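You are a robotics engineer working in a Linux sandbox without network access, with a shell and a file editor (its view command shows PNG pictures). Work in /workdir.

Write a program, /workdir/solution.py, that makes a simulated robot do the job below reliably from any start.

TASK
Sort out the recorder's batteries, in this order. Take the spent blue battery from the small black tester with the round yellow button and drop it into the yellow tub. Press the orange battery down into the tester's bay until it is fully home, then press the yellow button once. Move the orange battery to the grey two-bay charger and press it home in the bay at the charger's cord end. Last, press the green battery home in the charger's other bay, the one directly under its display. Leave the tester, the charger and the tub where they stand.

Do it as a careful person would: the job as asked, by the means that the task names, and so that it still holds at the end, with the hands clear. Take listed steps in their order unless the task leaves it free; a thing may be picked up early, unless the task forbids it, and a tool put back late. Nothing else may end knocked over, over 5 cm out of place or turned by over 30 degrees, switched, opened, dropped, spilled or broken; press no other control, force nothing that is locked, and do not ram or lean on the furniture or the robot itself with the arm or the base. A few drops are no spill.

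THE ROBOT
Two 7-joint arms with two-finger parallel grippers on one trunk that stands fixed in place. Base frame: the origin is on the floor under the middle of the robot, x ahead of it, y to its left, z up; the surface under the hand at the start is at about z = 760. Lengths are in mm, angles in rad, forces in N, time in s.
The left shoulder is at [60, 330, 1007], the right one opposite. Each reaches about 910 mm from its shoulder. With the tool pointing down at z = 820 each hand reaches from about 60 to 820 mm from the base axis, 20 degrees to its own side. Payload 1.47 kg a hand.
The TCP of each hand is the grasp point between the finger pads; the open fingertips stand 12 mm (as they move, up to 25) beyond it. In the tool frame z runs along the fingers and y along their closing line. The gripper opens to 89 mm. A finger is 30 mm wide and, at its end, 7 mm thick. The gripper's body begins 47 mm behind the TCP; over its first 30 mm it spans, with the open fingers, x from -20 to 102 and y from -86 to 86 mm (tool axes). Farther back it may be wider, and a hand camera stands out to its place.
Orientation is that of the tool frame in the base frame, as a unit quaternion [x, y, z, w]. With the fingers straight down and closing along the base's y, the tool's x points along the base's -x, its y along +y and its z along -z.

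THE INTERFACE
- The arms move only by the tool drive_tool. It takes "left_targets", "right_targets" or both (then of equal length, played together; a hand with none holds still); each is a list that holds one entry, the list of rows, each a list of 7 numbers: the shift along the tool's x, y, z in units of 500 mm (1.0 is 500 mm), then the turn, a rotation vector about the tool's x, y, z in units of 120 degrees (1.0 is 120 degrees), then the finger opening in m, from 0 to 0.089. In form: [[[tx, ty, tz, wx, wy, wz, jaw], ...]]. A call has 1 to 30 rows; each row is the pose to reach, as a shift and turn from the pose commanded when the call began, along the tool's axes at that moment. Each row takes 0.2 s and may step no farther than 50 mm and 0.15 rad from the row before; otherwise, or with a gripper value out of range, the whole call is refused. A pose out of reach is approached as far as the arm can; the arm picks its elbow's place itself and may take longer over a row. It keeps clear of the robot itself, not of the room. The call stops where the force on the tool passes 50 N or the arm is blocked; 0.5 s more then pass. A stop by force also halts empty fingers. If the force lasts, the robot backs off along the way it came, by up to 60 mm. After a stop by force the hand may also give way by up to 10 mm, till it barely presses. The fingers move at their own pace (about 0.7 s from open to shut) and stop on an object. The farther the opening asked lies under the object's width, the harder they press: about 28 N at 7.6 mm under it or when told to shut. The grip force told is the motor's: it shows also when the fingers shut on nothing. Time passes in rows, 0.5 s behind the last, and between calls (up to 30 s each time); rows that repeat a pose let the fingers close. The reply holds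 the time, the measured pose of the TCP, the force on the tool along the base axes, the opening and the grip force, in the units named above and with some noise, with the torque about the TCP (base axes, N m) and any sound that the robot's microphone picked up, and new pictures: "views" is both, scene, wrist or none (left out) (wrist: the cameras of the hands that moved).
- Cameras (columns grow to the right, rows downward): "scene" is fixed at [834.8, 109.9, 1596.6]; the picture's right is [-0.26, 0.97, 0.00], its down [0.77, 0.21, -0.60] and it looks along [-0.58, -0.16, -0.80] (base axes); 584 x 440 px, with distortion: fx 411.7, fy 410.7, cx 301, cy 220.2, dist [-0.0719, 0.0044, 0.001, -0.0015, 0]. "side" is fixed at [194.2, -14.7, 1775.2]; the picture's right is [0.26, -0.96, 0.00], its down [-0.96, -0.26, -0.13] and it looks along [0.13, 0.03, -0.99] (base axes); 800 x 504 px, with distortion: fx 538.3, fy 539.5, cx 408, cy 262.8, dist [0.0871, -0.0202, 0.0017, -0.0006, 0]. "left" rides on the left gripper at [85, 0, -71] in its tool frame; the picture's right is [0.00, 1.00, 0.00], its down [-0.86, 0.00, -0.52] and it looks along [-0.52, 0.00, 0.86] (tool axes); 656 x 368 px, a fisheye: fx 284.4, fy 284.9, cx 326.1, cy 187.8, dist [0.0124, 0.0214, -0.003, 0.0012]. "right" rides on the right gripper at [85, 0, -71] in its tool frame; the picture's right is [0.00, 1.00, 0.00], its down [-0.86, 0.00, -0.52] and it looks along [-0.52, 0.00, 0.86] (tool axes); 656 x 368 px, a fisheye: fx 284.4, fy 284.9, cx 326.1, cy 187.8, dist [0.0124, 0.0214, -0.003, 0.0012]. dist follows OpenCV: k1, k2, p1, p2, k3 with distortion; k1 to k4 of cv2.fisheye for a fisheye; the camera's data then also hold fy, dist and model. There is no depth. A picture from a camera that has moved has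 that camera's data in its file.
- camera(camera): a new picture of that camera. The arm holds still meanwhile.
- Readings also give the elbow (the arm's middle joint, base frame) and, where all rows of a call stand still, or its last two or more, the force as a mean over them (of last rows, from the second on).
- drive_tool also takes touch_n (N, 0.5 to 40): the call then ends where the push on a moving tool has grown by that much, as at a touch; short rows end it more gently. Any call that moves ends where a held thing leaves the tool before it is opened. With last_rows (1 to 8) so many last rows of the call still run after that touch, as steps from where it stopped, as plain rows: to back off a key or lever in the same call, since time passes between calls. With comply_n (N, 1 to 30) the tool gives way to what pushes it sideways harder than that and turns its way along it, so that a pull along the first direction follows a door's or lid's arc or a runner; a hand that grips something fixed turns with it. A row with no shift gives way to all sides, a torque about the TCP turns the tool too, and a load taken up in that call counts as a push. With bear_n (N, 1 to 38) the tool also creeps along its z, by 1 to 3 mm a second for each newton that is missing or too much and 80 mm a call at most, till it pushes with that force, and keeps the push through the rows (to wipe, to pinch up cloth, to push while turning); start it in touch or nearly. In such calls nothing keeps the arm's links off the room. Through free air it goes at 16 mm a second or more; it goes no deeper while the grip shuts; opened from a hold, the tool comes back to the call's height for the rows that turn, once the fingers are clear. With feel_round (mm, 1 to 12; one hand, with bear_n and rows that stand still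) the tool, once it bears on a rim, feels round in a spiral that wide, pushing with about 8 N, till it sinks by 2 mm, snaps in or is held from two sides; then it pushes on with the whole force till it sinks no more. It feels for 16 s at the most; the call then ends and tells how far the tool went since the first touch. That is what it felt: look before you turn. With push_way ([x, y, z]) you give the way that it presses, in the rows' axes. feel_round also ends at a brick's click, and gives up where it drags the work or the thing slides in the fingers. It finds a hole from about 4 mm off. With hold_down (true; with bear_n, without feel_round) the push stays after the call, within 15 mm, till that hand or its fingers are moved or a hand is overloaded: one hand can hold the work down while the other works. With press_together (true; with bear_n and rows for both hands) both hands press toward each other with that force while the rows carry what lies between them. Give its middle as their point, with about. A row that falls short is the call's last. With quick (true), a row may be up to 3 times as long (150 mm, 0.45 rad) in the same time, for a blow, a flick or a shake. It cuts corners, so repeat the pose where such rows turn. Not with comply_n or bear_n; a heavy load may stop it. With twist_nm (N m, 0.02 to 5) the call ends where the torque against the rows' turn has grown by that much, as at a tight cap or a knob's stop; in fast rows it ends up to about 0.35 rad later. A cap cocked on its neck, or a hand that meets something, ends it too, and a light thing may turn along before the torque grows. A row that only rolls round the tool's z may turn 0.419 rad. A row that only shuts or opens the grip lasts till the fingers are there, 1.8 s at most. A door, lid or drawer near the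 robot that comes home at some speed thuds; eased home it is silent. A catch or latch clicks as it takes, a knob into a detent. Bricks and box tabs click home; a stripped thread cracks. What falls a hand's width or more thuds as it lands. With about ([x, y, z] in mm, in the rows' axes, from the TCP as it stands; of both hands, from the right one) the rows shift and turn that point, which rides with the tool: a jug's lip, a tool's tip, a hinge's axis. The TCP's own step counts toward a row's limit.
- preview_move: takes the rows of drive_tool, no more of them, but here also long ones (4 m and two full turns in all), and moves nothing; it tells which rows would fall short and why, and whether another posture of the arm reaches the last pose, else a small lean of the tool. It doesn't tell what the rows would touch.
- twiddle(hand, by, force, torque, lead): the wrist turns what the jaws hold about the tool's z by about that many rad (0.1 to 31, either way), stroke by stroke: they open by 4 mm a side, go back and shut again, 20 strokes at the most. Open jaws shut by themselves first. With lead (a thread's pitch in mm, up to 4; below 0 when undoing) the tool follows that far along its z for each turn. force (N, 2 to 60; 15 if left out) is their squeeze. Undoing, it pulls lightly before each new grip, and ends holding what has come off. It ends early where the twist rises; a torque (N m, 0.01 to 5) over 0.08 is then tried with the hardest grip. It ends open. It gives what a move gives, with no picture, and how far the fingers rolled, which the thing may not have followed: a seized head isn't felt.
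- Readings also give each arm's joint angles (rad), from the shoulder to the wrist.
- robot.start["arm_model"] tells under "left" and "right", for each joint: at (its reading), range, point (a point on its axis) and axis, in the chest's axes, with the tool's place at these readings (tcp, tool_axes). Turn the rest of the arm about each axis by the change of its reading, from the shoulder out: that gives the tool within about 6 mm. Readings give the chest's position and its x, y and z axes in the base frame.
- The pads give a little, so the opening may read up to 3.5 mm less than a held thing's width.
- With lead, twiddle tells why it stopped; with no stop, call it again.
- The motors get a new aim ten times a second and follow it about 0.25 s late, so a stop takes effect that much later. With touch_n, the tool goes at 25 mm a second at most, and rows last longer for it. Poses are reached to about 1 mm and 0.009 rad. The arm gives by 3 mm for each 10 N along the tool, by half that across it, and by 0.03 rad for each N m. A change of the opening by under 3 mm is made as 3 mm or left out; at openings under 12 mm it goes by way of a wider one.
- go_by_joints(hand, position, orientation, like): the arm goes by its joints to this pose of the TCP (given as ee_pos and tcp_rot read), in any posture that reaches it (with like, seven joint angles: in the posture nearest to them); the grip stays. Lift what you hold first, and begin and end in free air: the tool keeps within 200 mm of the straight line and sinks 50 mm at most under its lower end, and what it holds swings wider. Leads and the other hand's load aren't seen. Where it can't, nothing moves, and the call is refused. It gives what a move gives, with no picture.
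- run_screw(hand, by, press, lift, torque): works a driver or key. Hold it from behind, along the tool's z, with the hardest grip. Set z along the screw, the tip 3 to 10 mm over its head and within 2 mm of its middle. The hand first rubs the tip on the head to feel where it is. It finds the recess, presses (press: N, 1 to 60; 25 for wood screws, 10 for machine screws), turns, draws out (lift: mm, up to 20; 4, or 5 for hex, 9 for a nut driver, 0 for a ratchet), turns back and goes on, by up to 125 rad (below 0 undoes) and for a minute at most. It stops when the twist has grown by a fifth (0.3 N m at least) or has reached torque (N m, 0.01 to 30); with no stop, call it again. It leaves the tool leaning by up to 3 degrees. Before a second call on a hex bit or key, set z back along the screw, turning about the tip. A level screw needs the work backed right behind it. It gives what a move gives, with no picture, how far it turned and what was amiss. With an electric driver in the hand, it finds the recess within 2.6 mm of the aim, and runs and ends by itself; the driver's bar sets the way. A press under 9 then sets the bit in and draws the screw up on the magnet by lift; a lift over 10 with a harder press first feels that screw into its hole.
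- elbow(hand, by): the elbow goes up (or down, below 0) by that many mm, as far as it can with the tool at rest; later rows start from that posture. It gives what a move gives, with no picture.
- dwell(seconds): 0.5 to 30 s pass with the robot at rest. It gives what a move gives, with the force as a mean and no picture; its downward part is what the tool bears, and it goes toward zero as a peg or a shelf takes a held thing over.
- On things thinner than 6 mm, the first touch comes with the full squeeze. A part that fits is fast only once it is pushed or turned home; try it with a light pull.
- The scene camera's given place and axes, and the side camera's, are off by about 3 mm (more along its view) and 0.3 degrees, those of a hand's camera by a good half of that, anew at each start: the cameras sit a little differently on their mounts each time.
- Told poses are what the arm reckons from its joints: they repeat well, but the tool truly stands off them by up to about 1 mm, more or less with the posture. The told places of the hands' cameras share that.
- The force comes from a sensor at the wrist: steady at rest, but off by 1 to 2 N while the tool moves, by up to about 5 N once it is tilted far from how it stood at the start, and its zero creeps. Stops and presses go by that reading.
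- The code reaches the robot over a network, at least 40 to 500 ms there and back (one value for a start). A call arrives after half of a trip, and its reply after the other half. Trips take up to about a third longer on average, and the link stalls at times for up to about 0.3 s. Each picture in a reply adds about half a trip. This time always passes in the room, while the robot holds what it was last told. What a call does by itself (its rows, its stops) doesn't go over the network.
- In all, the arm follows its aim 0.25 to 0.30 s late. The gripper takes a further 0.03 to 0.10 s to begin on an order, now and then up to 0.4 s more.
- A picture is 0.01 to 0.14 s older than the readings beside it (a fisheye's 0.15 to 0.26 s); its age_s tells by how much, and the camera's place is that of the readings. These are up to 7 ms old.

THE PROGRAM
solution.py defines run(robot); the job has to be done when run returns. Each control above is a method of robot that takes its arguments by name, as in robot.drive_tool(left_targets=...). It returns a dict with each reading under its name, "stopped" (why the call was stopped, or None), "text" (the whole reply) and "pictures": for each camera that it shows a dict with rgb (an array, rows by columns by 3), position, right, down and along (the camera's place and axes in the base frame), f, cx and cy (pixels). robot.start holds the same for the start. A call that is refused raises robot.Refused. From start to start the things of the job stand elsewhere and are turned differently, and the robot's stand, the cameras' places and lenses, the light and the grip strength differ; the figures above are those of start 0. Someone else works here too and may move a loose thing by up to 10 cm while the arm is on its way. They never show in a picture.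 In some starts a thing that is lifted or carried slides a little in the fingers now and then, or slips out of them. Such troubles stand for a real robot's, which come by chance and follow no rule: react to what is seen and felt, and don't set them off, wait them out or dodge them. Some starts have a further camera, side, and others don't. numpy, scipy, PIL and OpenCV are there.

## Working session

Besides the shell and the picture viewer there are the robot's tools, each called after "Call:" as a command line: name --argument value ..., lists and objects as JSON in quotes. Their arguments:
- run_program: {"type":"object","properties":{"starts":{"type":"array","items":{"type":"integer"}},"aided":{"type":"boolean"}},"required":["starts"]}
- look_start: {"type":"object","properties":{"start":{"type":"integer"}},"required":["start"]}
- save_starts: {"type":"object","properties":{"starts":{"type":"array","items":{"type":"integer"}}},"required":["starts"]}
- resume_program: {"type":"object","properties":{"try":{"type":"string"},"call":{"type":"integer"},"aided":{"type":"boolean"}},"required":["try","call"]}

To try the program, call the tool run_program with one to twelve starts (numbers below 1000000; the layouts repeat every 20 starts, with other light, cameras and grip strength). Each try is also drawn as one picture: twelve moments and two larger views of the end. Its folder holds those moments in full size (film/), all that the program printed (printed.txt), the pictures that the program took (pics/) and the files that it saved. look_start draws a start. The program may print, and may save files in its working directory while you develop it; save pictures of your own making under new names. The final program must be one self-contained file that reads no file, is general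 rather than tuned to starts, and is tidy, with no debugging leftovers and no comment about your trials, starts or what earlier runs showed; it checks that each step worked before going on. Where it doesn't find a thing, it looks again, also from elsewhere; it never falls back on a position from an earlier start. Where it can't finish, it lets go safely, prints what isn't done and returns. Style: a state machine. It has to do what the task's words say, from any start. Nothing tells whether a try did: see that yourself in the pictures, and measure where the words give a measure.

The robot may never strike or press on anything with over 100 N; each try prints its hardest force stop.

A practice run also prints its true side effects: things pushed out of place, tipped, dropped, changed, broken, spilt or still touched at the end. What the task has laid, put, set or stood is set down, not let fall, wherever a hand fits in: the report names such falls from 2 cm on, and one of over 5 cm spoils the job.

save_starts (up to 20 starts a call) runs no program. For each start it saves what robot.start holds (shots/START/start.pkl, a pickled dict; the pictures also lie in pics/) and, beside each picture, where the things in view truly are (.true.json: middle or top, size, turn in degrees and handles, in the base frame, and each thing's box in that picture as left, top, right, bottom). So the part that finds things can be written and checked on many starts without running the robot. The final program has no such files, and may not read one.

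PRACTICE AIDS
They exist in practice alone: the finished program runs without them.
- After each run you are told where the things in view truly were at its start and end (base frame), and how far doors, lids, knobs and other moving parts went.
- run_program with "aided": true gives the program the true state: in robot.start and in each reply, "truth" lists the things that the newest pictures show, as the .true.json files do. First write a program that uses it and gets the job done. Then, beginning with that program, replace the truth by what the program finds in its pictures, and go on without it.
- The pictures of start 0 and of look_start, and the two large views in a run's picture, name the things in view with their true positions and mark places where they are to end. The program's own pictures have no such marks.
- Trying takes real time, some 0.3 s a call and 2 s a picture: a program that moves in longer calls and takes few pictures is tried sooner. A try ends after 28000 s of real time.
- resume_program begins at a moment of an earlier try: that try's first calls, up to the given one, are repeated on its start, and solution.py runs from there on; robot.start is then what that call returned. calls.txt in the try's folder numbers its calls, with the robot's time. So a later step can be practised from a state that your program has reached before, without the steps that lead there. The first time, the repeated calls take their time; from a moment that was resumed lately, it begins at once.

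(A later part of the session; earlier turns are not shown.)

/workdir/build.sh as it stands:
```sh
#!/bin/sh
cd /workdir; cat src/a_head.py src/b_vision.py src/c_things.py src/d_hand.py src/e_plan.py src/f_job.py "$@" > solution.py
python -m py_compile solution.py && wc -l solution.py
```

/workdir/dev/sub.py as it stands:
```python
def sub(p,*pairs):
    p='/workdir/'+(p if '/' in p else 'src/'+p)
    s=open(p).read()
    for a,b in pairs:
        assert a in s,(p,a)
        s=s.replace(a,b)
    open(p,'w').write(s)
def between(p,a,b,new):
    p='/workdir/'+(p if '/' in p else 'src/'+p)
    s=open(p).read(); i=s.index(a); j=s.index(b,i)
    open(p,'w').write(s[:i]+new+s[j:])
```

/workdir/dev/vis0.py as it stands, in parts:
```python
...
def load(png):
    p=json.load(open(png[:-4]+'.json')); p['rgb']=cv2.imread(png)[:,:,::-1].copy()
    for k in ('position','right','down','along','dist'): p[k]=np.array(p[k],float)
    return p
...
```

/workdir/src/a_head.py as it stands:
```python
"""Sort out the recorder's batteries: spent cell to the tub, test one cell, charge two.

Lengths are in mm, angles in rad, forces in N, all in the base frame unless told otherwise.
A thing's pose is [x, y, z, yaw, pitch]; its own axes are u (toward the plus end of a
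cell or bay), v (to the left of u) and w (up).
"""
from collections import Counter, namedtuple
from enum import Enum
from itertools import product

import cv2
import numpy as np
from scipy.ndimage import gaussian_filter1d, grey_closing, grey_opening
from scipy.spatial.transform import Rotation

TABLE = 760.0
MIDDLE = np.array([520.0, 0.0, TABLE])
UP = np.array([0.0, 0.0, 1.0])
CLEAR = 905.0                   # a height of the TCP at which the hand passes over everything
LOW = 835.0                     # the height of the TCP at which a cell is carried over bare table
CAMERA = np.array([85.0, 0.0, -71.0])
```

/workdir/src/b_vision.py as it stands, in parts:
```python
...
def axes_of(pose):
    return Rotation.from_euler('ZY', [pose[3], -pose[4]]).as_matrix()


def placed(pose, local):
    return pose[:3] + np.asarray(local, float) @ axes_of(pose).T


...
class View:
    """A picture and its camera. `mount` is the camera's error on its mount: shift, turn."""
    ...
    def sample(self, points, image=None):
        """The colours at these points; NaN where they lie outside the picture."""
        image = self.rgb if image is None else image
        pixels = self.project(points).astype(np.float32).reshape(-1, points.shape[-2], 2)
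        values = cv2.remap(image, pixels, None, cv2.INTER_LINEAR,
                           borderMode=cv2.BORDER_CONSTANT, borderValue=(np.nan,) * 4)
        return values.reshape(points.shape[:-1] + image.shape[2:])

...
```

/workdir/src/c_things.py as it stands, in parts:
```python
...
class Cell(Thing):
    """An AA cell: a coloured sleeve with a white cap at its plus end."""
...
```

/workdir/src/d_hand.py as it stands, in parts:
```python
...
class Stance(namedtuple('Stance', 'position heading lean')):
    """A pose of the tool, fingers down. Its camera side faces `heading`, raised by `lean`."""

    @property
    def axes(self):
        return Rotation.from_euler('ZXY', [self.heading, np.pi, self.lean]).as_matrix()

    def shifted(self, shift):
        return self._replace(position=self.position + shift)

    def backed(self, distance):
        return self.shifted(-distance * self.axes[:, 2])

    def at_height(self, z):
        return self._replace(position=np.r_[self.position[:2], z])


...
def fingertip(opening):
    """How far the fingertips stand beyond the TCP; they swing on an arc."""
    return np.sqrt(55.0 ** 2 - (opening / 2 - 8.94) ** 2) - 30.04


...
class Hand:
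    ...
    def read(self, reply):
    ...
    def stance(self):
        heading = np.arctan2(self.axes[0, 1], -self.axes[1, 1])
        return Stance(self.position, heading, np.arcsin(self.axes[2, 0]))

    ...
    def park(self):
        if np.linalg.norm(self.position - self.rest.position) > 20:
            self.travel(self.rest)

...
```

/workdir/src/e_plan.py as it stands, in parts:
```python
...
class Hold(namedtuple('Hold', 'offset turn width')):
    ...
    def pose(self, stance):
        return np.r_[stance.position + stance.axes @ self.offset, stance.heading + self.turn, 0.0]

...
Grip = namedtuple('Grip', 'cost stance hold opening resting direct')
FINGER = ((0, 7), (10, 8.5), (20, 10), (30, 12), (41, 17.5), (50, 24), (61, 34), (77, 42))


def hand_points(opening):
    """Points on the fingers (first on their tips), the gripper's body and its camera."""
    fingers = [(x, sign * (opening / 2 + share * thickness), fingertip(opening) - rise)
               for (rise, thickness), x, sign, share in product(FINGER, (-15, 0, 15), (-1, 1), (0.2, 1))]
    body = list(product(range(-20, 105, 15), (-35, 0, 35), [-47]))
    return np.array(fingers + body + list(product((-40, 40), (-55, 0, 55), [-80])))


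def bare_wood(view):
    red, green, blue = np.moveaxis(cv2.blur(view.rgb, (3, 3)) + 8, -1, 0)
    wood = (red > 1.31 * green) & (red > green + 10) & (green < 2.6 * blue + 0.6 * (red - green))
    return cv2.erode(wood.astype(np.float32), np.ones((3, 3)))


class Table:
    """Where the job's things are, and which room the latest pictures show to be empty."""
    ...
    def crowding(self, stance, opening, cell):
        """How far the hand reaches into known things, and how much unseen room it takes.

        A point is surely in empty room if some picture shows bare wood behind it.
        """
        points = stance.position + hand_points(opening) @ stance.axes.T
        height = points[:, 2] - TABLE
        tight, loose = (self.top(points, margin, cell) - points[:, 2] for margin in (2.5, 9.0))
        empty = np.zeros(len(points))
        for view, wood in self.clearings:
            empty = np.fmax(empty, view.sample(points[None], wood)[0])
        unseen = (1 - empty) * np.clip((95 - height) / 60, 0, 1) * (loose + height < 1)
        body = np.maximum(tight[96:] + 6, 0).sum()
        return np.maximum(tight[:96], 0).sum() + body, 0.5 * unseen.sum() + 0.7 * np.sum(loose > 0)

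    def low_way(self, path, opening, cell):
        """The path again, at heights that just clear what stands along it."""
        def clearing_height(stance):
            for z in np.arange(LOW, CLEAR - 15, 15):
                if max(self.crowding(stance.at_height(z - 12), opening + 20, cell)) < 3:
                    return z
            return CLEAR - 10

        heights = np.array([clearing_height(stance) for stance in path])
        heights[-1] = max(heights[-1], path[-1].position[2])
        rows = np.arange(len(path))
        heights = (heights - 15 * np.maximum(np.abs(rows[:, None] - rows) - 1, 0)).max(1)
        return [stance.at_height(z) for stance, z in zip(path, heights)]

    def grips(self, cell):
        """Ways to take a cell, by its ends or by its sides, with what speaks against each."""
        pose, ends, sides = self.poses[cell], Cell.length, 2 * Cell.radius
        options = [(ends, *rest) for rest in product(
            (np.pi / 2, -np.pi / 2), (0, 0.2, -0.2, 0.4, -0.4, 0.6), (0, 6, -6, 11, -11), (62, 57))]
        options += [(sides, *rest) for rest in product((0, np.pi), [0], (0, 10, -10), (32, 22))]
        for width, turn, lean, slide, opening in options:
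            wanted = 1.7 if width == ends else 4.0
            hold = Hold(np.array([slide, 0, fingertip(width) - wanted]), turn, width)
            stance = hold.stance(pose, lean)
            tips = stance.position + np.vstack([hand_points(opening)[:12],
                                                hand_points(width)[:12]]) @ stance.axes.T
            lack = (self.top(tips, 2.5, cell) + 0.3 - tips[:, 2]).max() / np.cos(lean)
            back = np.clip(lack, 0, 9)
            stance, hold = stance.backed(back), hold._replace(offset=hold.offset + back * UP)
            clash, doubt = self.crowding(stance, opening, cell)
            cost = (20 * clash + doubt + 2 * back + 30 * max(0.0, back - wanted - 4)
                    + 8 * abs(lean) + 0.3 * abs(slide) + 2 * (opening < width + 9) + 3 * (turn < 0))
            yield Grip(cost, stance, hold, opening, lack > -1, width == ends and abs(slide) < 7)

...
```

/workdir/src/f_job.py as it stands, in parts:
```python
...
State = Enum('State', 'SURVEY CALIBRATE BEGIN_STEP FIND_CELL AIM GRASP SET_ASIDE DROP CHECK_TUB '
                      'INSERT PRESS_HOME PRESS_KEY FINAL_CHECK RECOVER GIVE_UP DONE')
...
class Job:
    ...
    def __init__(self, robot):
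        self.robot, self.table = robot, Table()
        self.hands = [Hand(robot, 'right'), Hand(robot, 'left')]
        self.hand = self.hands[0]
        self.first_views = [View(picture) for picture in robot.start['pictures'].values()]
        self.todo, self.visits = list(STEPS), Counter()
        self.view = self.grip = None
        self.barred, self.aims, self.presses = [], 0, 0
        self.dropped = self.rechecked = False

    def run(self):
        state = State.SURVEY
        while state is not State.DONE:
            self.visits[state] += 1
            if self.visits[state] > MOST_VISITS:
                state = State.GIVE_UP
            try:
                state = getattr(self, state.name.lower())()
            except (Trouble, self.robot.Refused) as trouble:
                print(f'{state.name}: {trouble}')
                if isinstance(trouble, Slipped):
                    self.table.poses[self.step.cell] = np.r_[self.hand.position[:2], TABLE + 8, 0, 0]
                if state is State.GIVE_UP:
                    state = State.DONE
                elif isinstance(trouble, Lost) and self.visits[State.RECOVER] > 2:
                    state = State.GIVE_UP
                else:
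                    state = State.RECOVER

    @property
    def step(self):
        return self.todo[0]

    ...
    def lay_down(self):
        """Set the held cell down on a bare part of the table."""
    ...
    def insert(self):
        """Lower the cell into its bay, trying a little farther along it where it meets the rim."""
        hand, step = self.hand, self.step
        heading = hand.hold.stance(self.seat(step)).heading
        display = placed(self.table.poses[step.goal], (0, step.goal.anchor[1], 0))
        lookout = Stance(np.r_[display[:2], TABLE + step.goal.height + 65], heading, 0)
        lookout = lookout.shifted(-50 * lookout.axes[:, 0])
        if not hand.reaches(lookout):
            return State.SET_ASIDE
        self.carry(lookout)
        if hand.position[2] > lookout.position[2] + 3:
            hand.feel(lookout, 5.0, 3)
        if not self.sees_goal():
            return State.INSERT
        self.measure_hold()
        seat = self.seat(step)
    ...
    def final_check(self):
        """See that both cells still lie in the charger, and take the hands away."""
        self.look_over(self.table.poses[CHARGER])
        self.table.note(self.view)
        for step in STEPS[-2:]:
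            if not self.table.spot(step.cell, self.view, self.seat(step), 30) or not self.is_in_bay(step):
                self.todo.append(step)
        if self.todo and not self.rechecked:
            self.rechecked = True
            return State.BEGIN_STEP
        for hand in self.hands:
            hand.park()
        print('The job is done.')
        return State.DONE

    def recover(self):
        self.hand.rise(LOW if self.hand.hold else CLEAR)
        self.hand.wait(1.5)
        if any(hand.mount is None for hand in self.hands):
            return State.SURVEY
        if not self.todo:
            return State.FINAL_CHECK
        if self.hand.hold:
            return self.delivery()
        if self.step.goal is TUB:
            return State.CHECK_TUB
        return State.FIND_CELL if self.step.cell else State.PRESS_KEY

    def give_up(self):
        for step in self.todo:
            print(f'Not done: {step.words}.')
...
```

View /tmp/m.png

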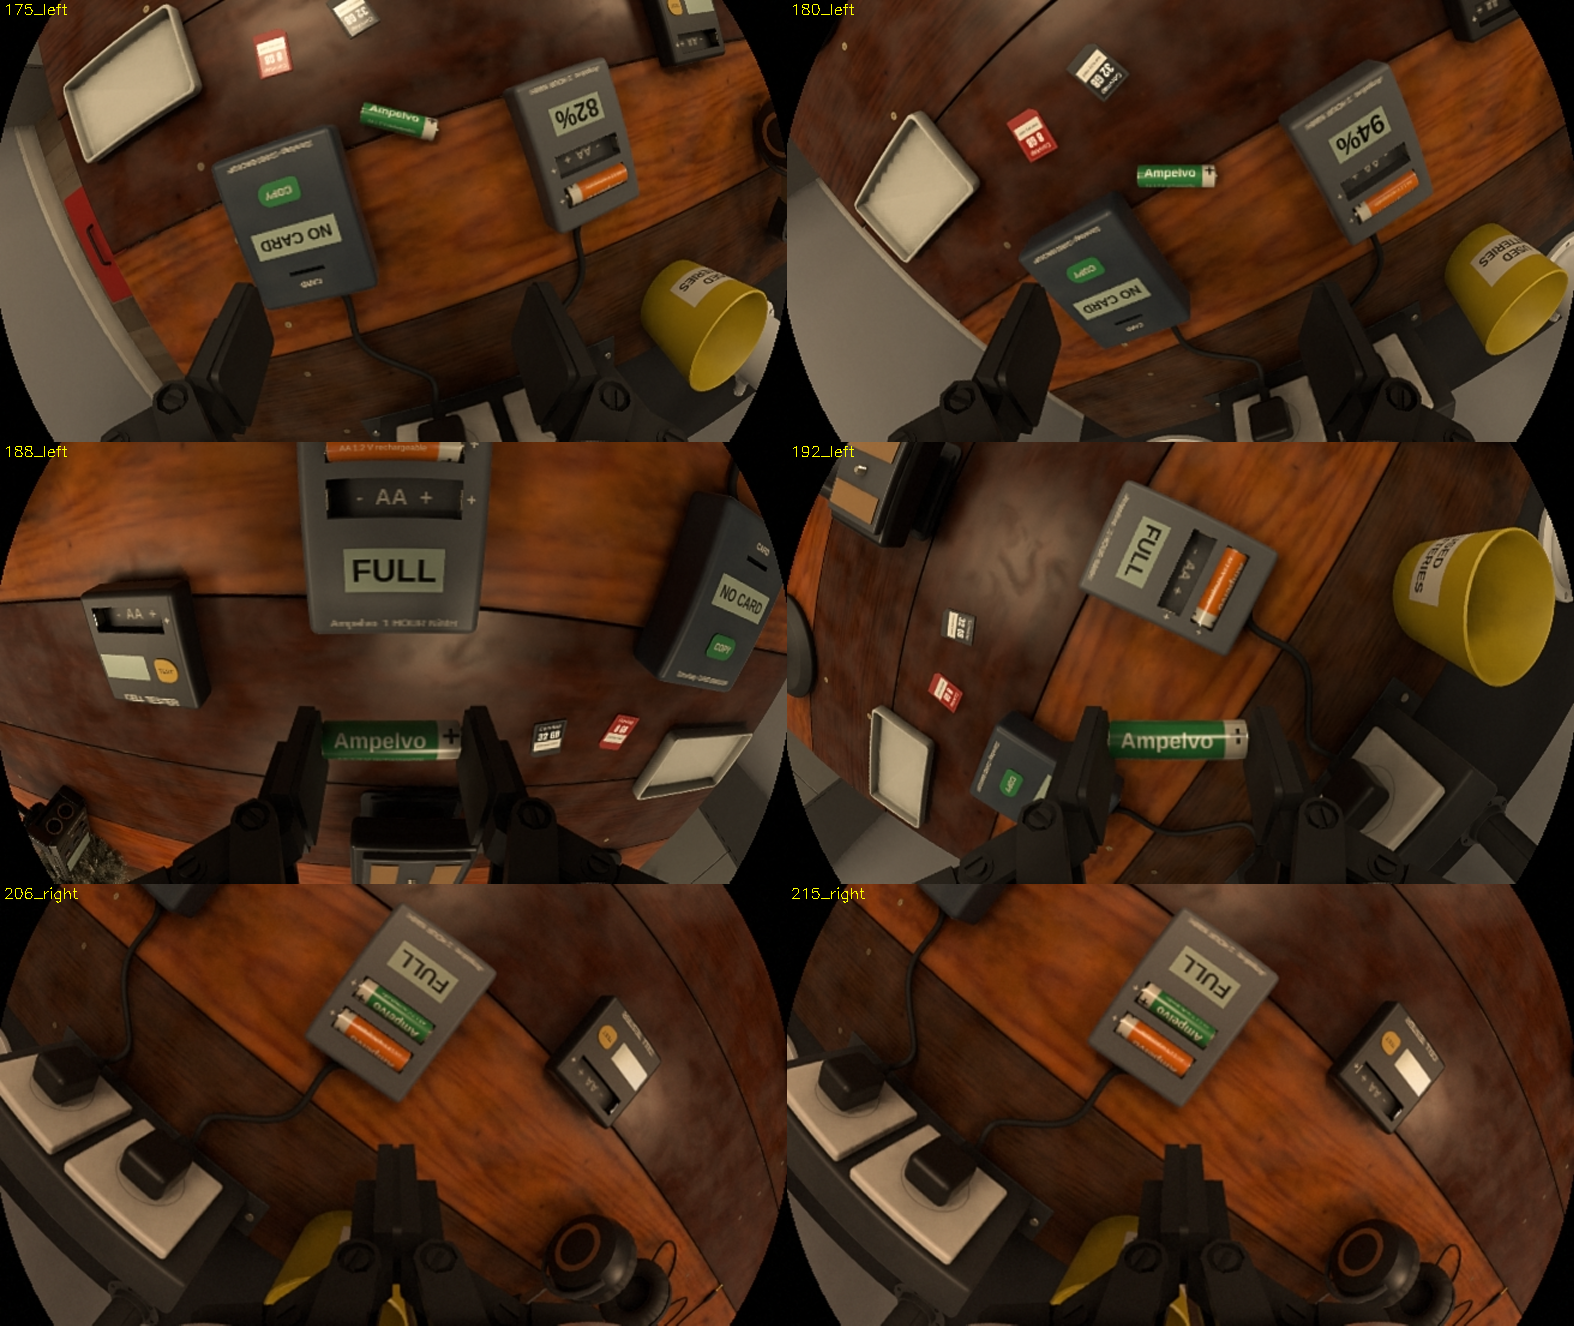

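```bash
cd /workdir; cat runs/016_start13/pics/180_left.json | head -c 900; ls dev; cat dev/sub.py; python - <<'E'
import json
print(json.load(open('shots/13/pics/000_scene.true.json')) if __import__('os').path.exists('shots/13/pics/000_scene.true.json') else __import__('os').listdir('shots/13'))
E
```

```text
{"position": [536.8, 15.9, 970.5], "right": [-0.5495, -0.8356, -0.0029], "down": [-0.7159, 0.4689, 0.5172], "along": [-0.4307, 0.2863, -0.8559], "f": 284.4, "cx": 326.1, "cy": 187.8, "fy": 284.9, "dist": [0.0124, 0.0214, -0.003, 0.0012], "model": "fisheye", "age_s": 0.211}debug.py
ds.py
e1.py
e2.py
e3.py
e4.py
e5.py
e6.py
e7.py
e8.py
kin.py
lib0.py
lib1.py
mont.py
sub.py
t2.py
t3.py
t4.py
t5.py
t6.py
t_cell.py
t_fit.py
t_held.py
t_marg.py
t_search.py
t_tub.py
vis0.py
def sub(p,*pairs):
    p='/workdir/'+(p if '/' in p else 'src/'+p)
    s=open(p).read()
    for a,b in pairs:
        assert a in s,(p,a)
        s=s.replace(a,b)
    open(p,'w').write(s)
def between(p,a,b,new):
    p='/workdir/'+(p if '/' in p else 'src/'+p)
    s=open(p).read(); i=s.index(a); j=s.index(b,i)
    open(p,'w').write(s[:i]+new+s[j:])
{'time_s': 0.0, 'things': [{'name': 'alkaline battery', 'centre': [469.0, -190.0, 779.0], 'size': [50.0, 14.0, 14.0], 'yaw': 90.0, 'tilt': 0, 'foot_top_z': [771.0, 786.0], 'box': [187, 274, 206, 294]}, {'name': 'used battery tub', 'centre': [232.0, -146.0, 803.0], 'size': [100.0, 98.0, 85.0], 'yaw': 76.0, 'tilt': 0, 'foot_top_z': [760.0, 845.0], 'box': [286, 204, 338, 265]}, {'name': 'rechargeable battery', 'centre': [349.0, -170.0, 767.0], 'size': [50.0, 14.0, 14.0], 'yaw': 133.0, 'tilt': 0, 'foot_top_z': [760.0, 774.0], 'box': [244, 262, 270, 272]}, {'name': 'tester bay', 'top': [469.0, -190.0, 771.0], 'size': [52.0, 16.0], 'yaw': 90.0}, {'name': 'test key',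 'centre': [499.0, -169.0, 781.0], 'handles': [[499.0, -169.0, 782.0]], 'moves': 'slides', 'axis': [0.0, 0.0, -1.0], 'now': -0.0, 'shut_open': [0.0, 1.0], 'box': [182, 294, 192, 301]}, {'name': 'rear charger bay', 'top': [387.0, -52.0, 777.0], 'size': [52.0, 16.0], 'yaw': 94.0}, {'name': 'rechargeable battery', 'centre': [467.0, 64.0, 767.0], 'size': [50.0, 14.0, 14.0], 'yaw': -123.0, 'tilt': 0, 'foot_top_z': [760.0, 774.0], 'box': [272, 369, 283, 401]}, {'name': 'front charger bay', 'top': [409.0, -50.0, 777.0], 'size': [52.0, 16.0], 'yaw': 94.0}, {'name': 'battery charger plug', 'centre': [237.0, 12.0, 828.0], 'size': [36.0, 40.0, 43.0], 'yaw': 90.0, 'tilt': 90, 'foot_top_z': [808.0, 848.0], 'box': [350, 261, 373, 291]}, {'name': 'card backup drive plug', 'centre': [237.0, 108.0, 828.0], 'size': [36.0, 40.0, 43.0], 'yaw': 90.0, 'tilt': 90, 'foot_top_z': [808.0, 848.0], 'box': [389, 294, 415, 325]}, {'name': 'copy key', 'centre': [454.0, 148.0, 792.0], 'handles': [[454.0, 148.0, 793.0]], 'moves': 'slides', 'axis': [0.0, 0.0, -1.0], 'now': -0.0, 'shut_open': [0.0, 1.0], 'box': [309, 402, 326, 420]}, {'name': 'battery charger', 'centre': [415.0, -50.0, 773.0], 'size': [75.0, 105.0, 27.0], 'yaw': 94.0, 'tilt': 0, 'foot_top_z': [760.0, 787.0], 'box': [226, 289, 299, 353]}, {'name': 'card backup drive', 'centre': [430.0, 150.0, 776.0], 'size': [85.0, 110.0, 32.0], 'yaw': 85.0, 'tilt': 0, 'foot_top_z': [760.0, 792.0], 'box': [285, 367, 379, 455]}, {'name': 'battery charger cord', 'centre': [294.0, -19.0, 768.0], 'corners': [[244.0, 9.0, 785.0], [363.0, -54.0, 769.0], [363.0, -54.0, 769.0], [253.0, 14.0, 767.0]], 'top_z': 798.0, 'box': [294, 291, 361, 309]}, {'name': 'card backup drive cord', 'centre': [300.0, 132.0, 768.0], 'corners': [[245.0, 111.0, 784.0], [249.0, 108.0, 771.0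], [375.0, 155.0, 769.0], [375.0, 155.0, 769.0]], 'top_z': 798.0, 'box': [360, 324, 402, 387]}, {'name': 'headphones', 'centre': [321.0, -350.0, 800.0], 'size': [152.0, 182.0, 79.0], 'yaw': 90.0, 'tilt': 0, 'foot_top_z': [760.0, 839.0], 'box': [172, 183, 262, 244]}]}
```

```bash
cd /workdir; cat > dev/rp.py <<'E'
"""replay helpers"""
import sys, json, cv2, numpy as np, types
src=''.join(open(f'/workdir/src/{n}.py').read() for n in 'a_head b_vision c_things d_hand e_plan f_job'.split())
S=types.ModuleType('S'); sys.modules['S']=S; exec(src,S.__dict__)
np.set_printoptions(precision=1,suppress=True,linewidth=200)
def pic(p):
    d=json.load(open(p+'.json')); d['rgb']=cv2.imread(p+'.png')[...,::-1]
    for k in ('position','right','down','along'): d[k]=np.array(d[k])
    return d
def view(p,m=None): return S.View(pic(p),None if m is None else np.array(m)*[1,1,1,1e-3,1e-3,1e-3])
E
cat > /tmp/g.py <<'E'
import sys; sys.path.insert(0,'/workdir/dev')
from rp import *
P='/workdir/runs/016_start13/pics/'; m=[0.1,-0.6,1.5,.2,.6,.2]
T=S.Table()
T.poses={S.TESTER:np.r_[489,-192,781,np.radians(90),0],S.CHARGER:np.r_[415,-50,787,np.radians(94),0],S.TUB:np.r_[232,-146,845,0,0],S.GREEN:np.r_[466.4,63.8,767.15,np.radians(-123.2),0]}
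for v in [view(P+'175_left',m),view(P+'176_scene'),view(P+'177_side'),view(P+'180_left',m)]: T.clearings.append((v,S.bare_wood(v)))
drive=np.r_[430,150,792,np.radians(85),0]
for g in sorted(T.grips(S.GREEN),key=lambda g:g.cost)[:25]:
    pts=g.stance.position+S.hand_points(g.opening)@g.stance.axes.T
    u,v,w=((pts-drive[:3])@S.axes_of(drive)).T
    d=np.maximum.reduce([abs(u)-42.5,abs(v)-55,w])
    print(f'{g.cost:.1f}',np.degrees(g.hold.turn),g.stance.lean,g.hold.offset,g.opening,np.array(T.crowding(g.stance,g.opening,S.GREEN)),'gap',d.min().round(1))
E
OMP_NUM_THREADS=1 python /tmp/g.py
```

```text
0.2 0.0 0 [ 0.   0.  20.9] 32 [0.  0.2] gap 12.6
0.2 180.0 0 [ 0.   0.  20.9] 32 [0.  0.2] gap 12.6
1.7 90.0 0 [ 0.   0.  20.8] 62 [0.  1.7] gap -3.0
2.2 0.0 0 [ 0.   0.  20.9] 22 [0.  0.2] gap 13.5
2.2 180.0 0 [ 0.   0.  20.9] 22 [0.  0.2] gap 13.5
2.4 90.0 0 [ 6.   0.  20.8] 62 [0.  0.6] gap 0.2
3.0 90.0 0 [ 0.   0.  20.8] 57 [0. 1.] gap -0.8
3.0 0.0 0 [10.   0.  20.9] 32 [0. 0.] gap 4.9
3.0 0.0 0 [-10.    0.   20.9] 32 [0. 0.] gap 20.0
3.1 90.0 0.2 [ 0.   0.  20.8] 62 [0.  1.5] gap -1.0
3.3 180.0 0 [10.   0.  20.9] 32 [0.  0.3] gap 20.0
3.4 90.0 0.2 [ 6.   0.  20.8] 62 [0. 0.] gap 2.2
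3.4 90.0 0 [11.   0.  20.8] 62 [0.  0.1] gap 3.9
3.5 180.0 0 [-10.    0.   20.9] 32 [0.  0.5] gap 4.9
4.5 90.0 0 [ 6.   0.  20.8] 57 [0.  0.7] gap 2.0
4.6 -90.0 0 [ 0.   0.  20.8] 62 [0.  1.6] gap -3.0
4.7 90.0 0 [-6.   0.  20.8] 62 [0.  2.9] gap -4.5
4.8 90.0 0.2 [ 0.   0.  20.8] 57 [0.  1.2] gap 1.1
4.9 90.0 0.2 [11.   0.  20.8] 62 [0. 0.] gap 4.9
5.0 90.0 0.4 [ 0.   0.  21.4] 62 [0.  0.6] gap 0.4
5.0 0.0 0 [-10.    0.   20.9] 22 [0. 0.] gap 21.2
5.0 0.0 0 [10.   0.  20.9] 22 [0. 0.] gap 7.3
5.2 90.0 -0.2 [ 6.   0.  20.8] 62 [0.  1.8] gap -2.0
5.2 -90.0 0 [-6.   0.  20.8] 62 [0.  0.4] gap 0.2
5.3 180.0 0 [10.   0.  20.9] 22 [0.  0.3] gap 21.2
```

```bash
cd /workdir/dev; cat > /tmp/ed.py <<'E'
import sys; sys.path.insert(0,'/workdir/dev')
from sub import *
between('e_plan.py','def hand_points','def bare_wood','''def finger_points(opening, margin=0.0, profile=FINGER):
    """Points on both fingers, in tool axes."""
    return np.array([(x, sign * (opening / 2 + share * (thickness + margin)), fingertip(opening) - rise)
                     for (rise, thickness), x, sign, share
                     in product(profile, np.linspace(-15 - margin, 15 + margin, 4), (-1, 1), (0.2, 1))])


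''')
sub('e_plan.py',('''(61, 34), (77, 42))
''','''(61, 34), (77, 42))
BODY = np.array([*product(range(-20, 105, 15), (-35, 0, 35), [-47]),
                 *product((-40, 40), (-55, 0, 55), [-80])])
'''))
between('e_plan.py','        points = stance.position + hand_points(opening)','    def low_way','''        clash = 0.0
        for part, gap in ((finger_points(opening), 0.0), (BODY, 6.0)):
            points = stance.placed(part)
            clash += np.maximum(self.top(points, 2.5, cell) + gap - points[:, 2], 0).sum()
        points = stance.placed(np.vstack([finger_points(opening, 3.0), BODY]))
        top, empty = self.top(points, 6.0, cell), np.zeros(len(points))
        for view, wood in self.clearings:
            empty = np.fmax(empty, view.sample(points[None], wood)[0])
        unseen = (1 - empty) * np.clip((TABLE + 95 - points[:, 2]) / 60, 0, 1) * (top < TABLE + 1)
        return clash, 1.2 * unseen.sum() + 0.6 * np.sum(top > points[:, 2])

''')
sub('e_plan.py',('''            tips = stance.position + np.vstack([hand_points(opening)[:12],
                                                hand_points(width)[:12]]) @ stance.axes.T
''','''            tips = stance.placed(np.vstack([finger_points(jaw, profile=FINGER[:1])
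                                            for jaw in (opening, width)]))
'''),("if max(self.crowding(stance.at_height(z - 12), opening + 20, cell)) < 3:","clash, doubt = self.crowding(stance.at_height(z - 12), opening + 14, cell)\n                if clash < 3 and doubt < 8:"))
sub('d_hand.py',('''    def shifted(self, shift):''','''    def placed(self, local):
        return self.position + local @ self.axes.T

    def shifted(self, shift):'''))
sub('e_plan.py',("np.r_[stance.position + stance.axes @ self.offset, stance","np.r_[stance.placed(self.offset), stance"),
('''
    @property
    def by_ends(self):
        return self.width > 2 * Cell.radius + 1
''',''))
sub('f_job.py',('''        display = placed(self.table.poses[step.goal], (0, step.goal.anchor[1], 0))
        lookout = Stance(np.r_[display[:2], TABLE + step.goal.height + 65], heading, 0)
        lookout = lookout.shifted(-50 * lookout.axes[:, 0])
''','''        lookout = Stance(self.table.poses[step.goal][:3] + 65 * UP, heading, 0)
        lookout = lookout.shifted(-35 * lookout.axes[:, 0])
'''),
('''        if self.todo and not self.rechecked:
            self.rechecked = True
            return State.BEGIN_STEP
        for hand''','''        if self.todo:
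            self.rechecks += 1
            return State.BEGIN_STEP if self.rechecks < 3 else State.GIVE_UP
        for hand'''),
("self.barred, self.aims, self.presses = [], 0, 0\n        self.dropped = self.rechecked = False","self.barred, self.dropped = [], False\n        self.aims = self.presses = self.rechecks = 0"),
('''        if self.hand.hold:
            self.lay_down()
        for hand in self.hands:
            hand.park()
        return State.DONE
''','''        if self.hand.hold:
            with suppress(Trouble, self.robot.Refused):
                self.lay_down()
        for hand in self.hands:
            with suppress(Trouble, self.robot.Refused):
                hand.park()
        return State.DONE
'''),
('''                if state is State.GIVE_UP:
                    state = State.DONE
                elif isinstance(trouble, Lost) and self.visits[State.RECOVER] > 2:
                    state = State.GIVE_UP
                else:
                    state = State.RECOVER
''','''                hopeless = isinstance(trouble, Lost) and self.visits[State.RECOVER] > 2
                state = State.GIVE_UP if hopeless else State.RECOVER
'''))
sub('a_head.py',("from enum import Enum","from contextlib import suppress\nfrom enum import Enum"))
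E
python /tmp/ed.py; sed -i 's/S.hand_points(g.opening)/S.finger_points(g.opening)/' /tmp/g.py; OMP_NUM_THREADS=1 python /tmp/g.py | grep -v "^[0-9.]* \(0\|180\).0" ; grep -n "hand_points\|by_ends" ../src/*; cd ..; ./build.sh dev/debug.py
```

```text
3.6 90.0 0 [11.   0.  20.8] 62 [0.  0.3] gap 3.9
3.8 90.0 0.2 [ 6.   0.  20.8] 62 [0.  0.4] gap 2.2
5.1 90.0 0.2 [11.   0.  20.8] 62 [0.  0.2] gap 4.9
5.6 90.0 0 [11.   0.  20.8] 57 [0.  0.3] gap 4.4
5.9 90.0 0.2 [ 6.   0.  20.8] 57 [0.  0.5] gap 3.9
6.5 90.0 0.4 [ 0.   0.  21.4] 62 [0.  2.1] gap 0.4
6.7 -90.0 0 [-11.    0.   20.8] 62 [0.  0.4] gap 3.9
6.8 -90.0 -0.2 [-6.   0.  20.8] 62 [0.  0.4] gap 2.2
6.9 90.0 0.2 [11.   0.  20.8] 57 [0. 0.] gap 6.6
7.2 90.0 0 [ 0.   0.  20.8] 62 [0.  7.2] gap -3.0
7.7 90.0 0 [ 6.   0.  20.8] 62 [0.  5.9] gap 0.2
7.9 90.0 0 [ 0.   0.  20.8] 57 [0.  5.9] gap -0.8
8.1 -90.0 -0.2 [-11.    0.   20.8] 62 [0.  0.2] gap 4.9
1348 solution.py
```

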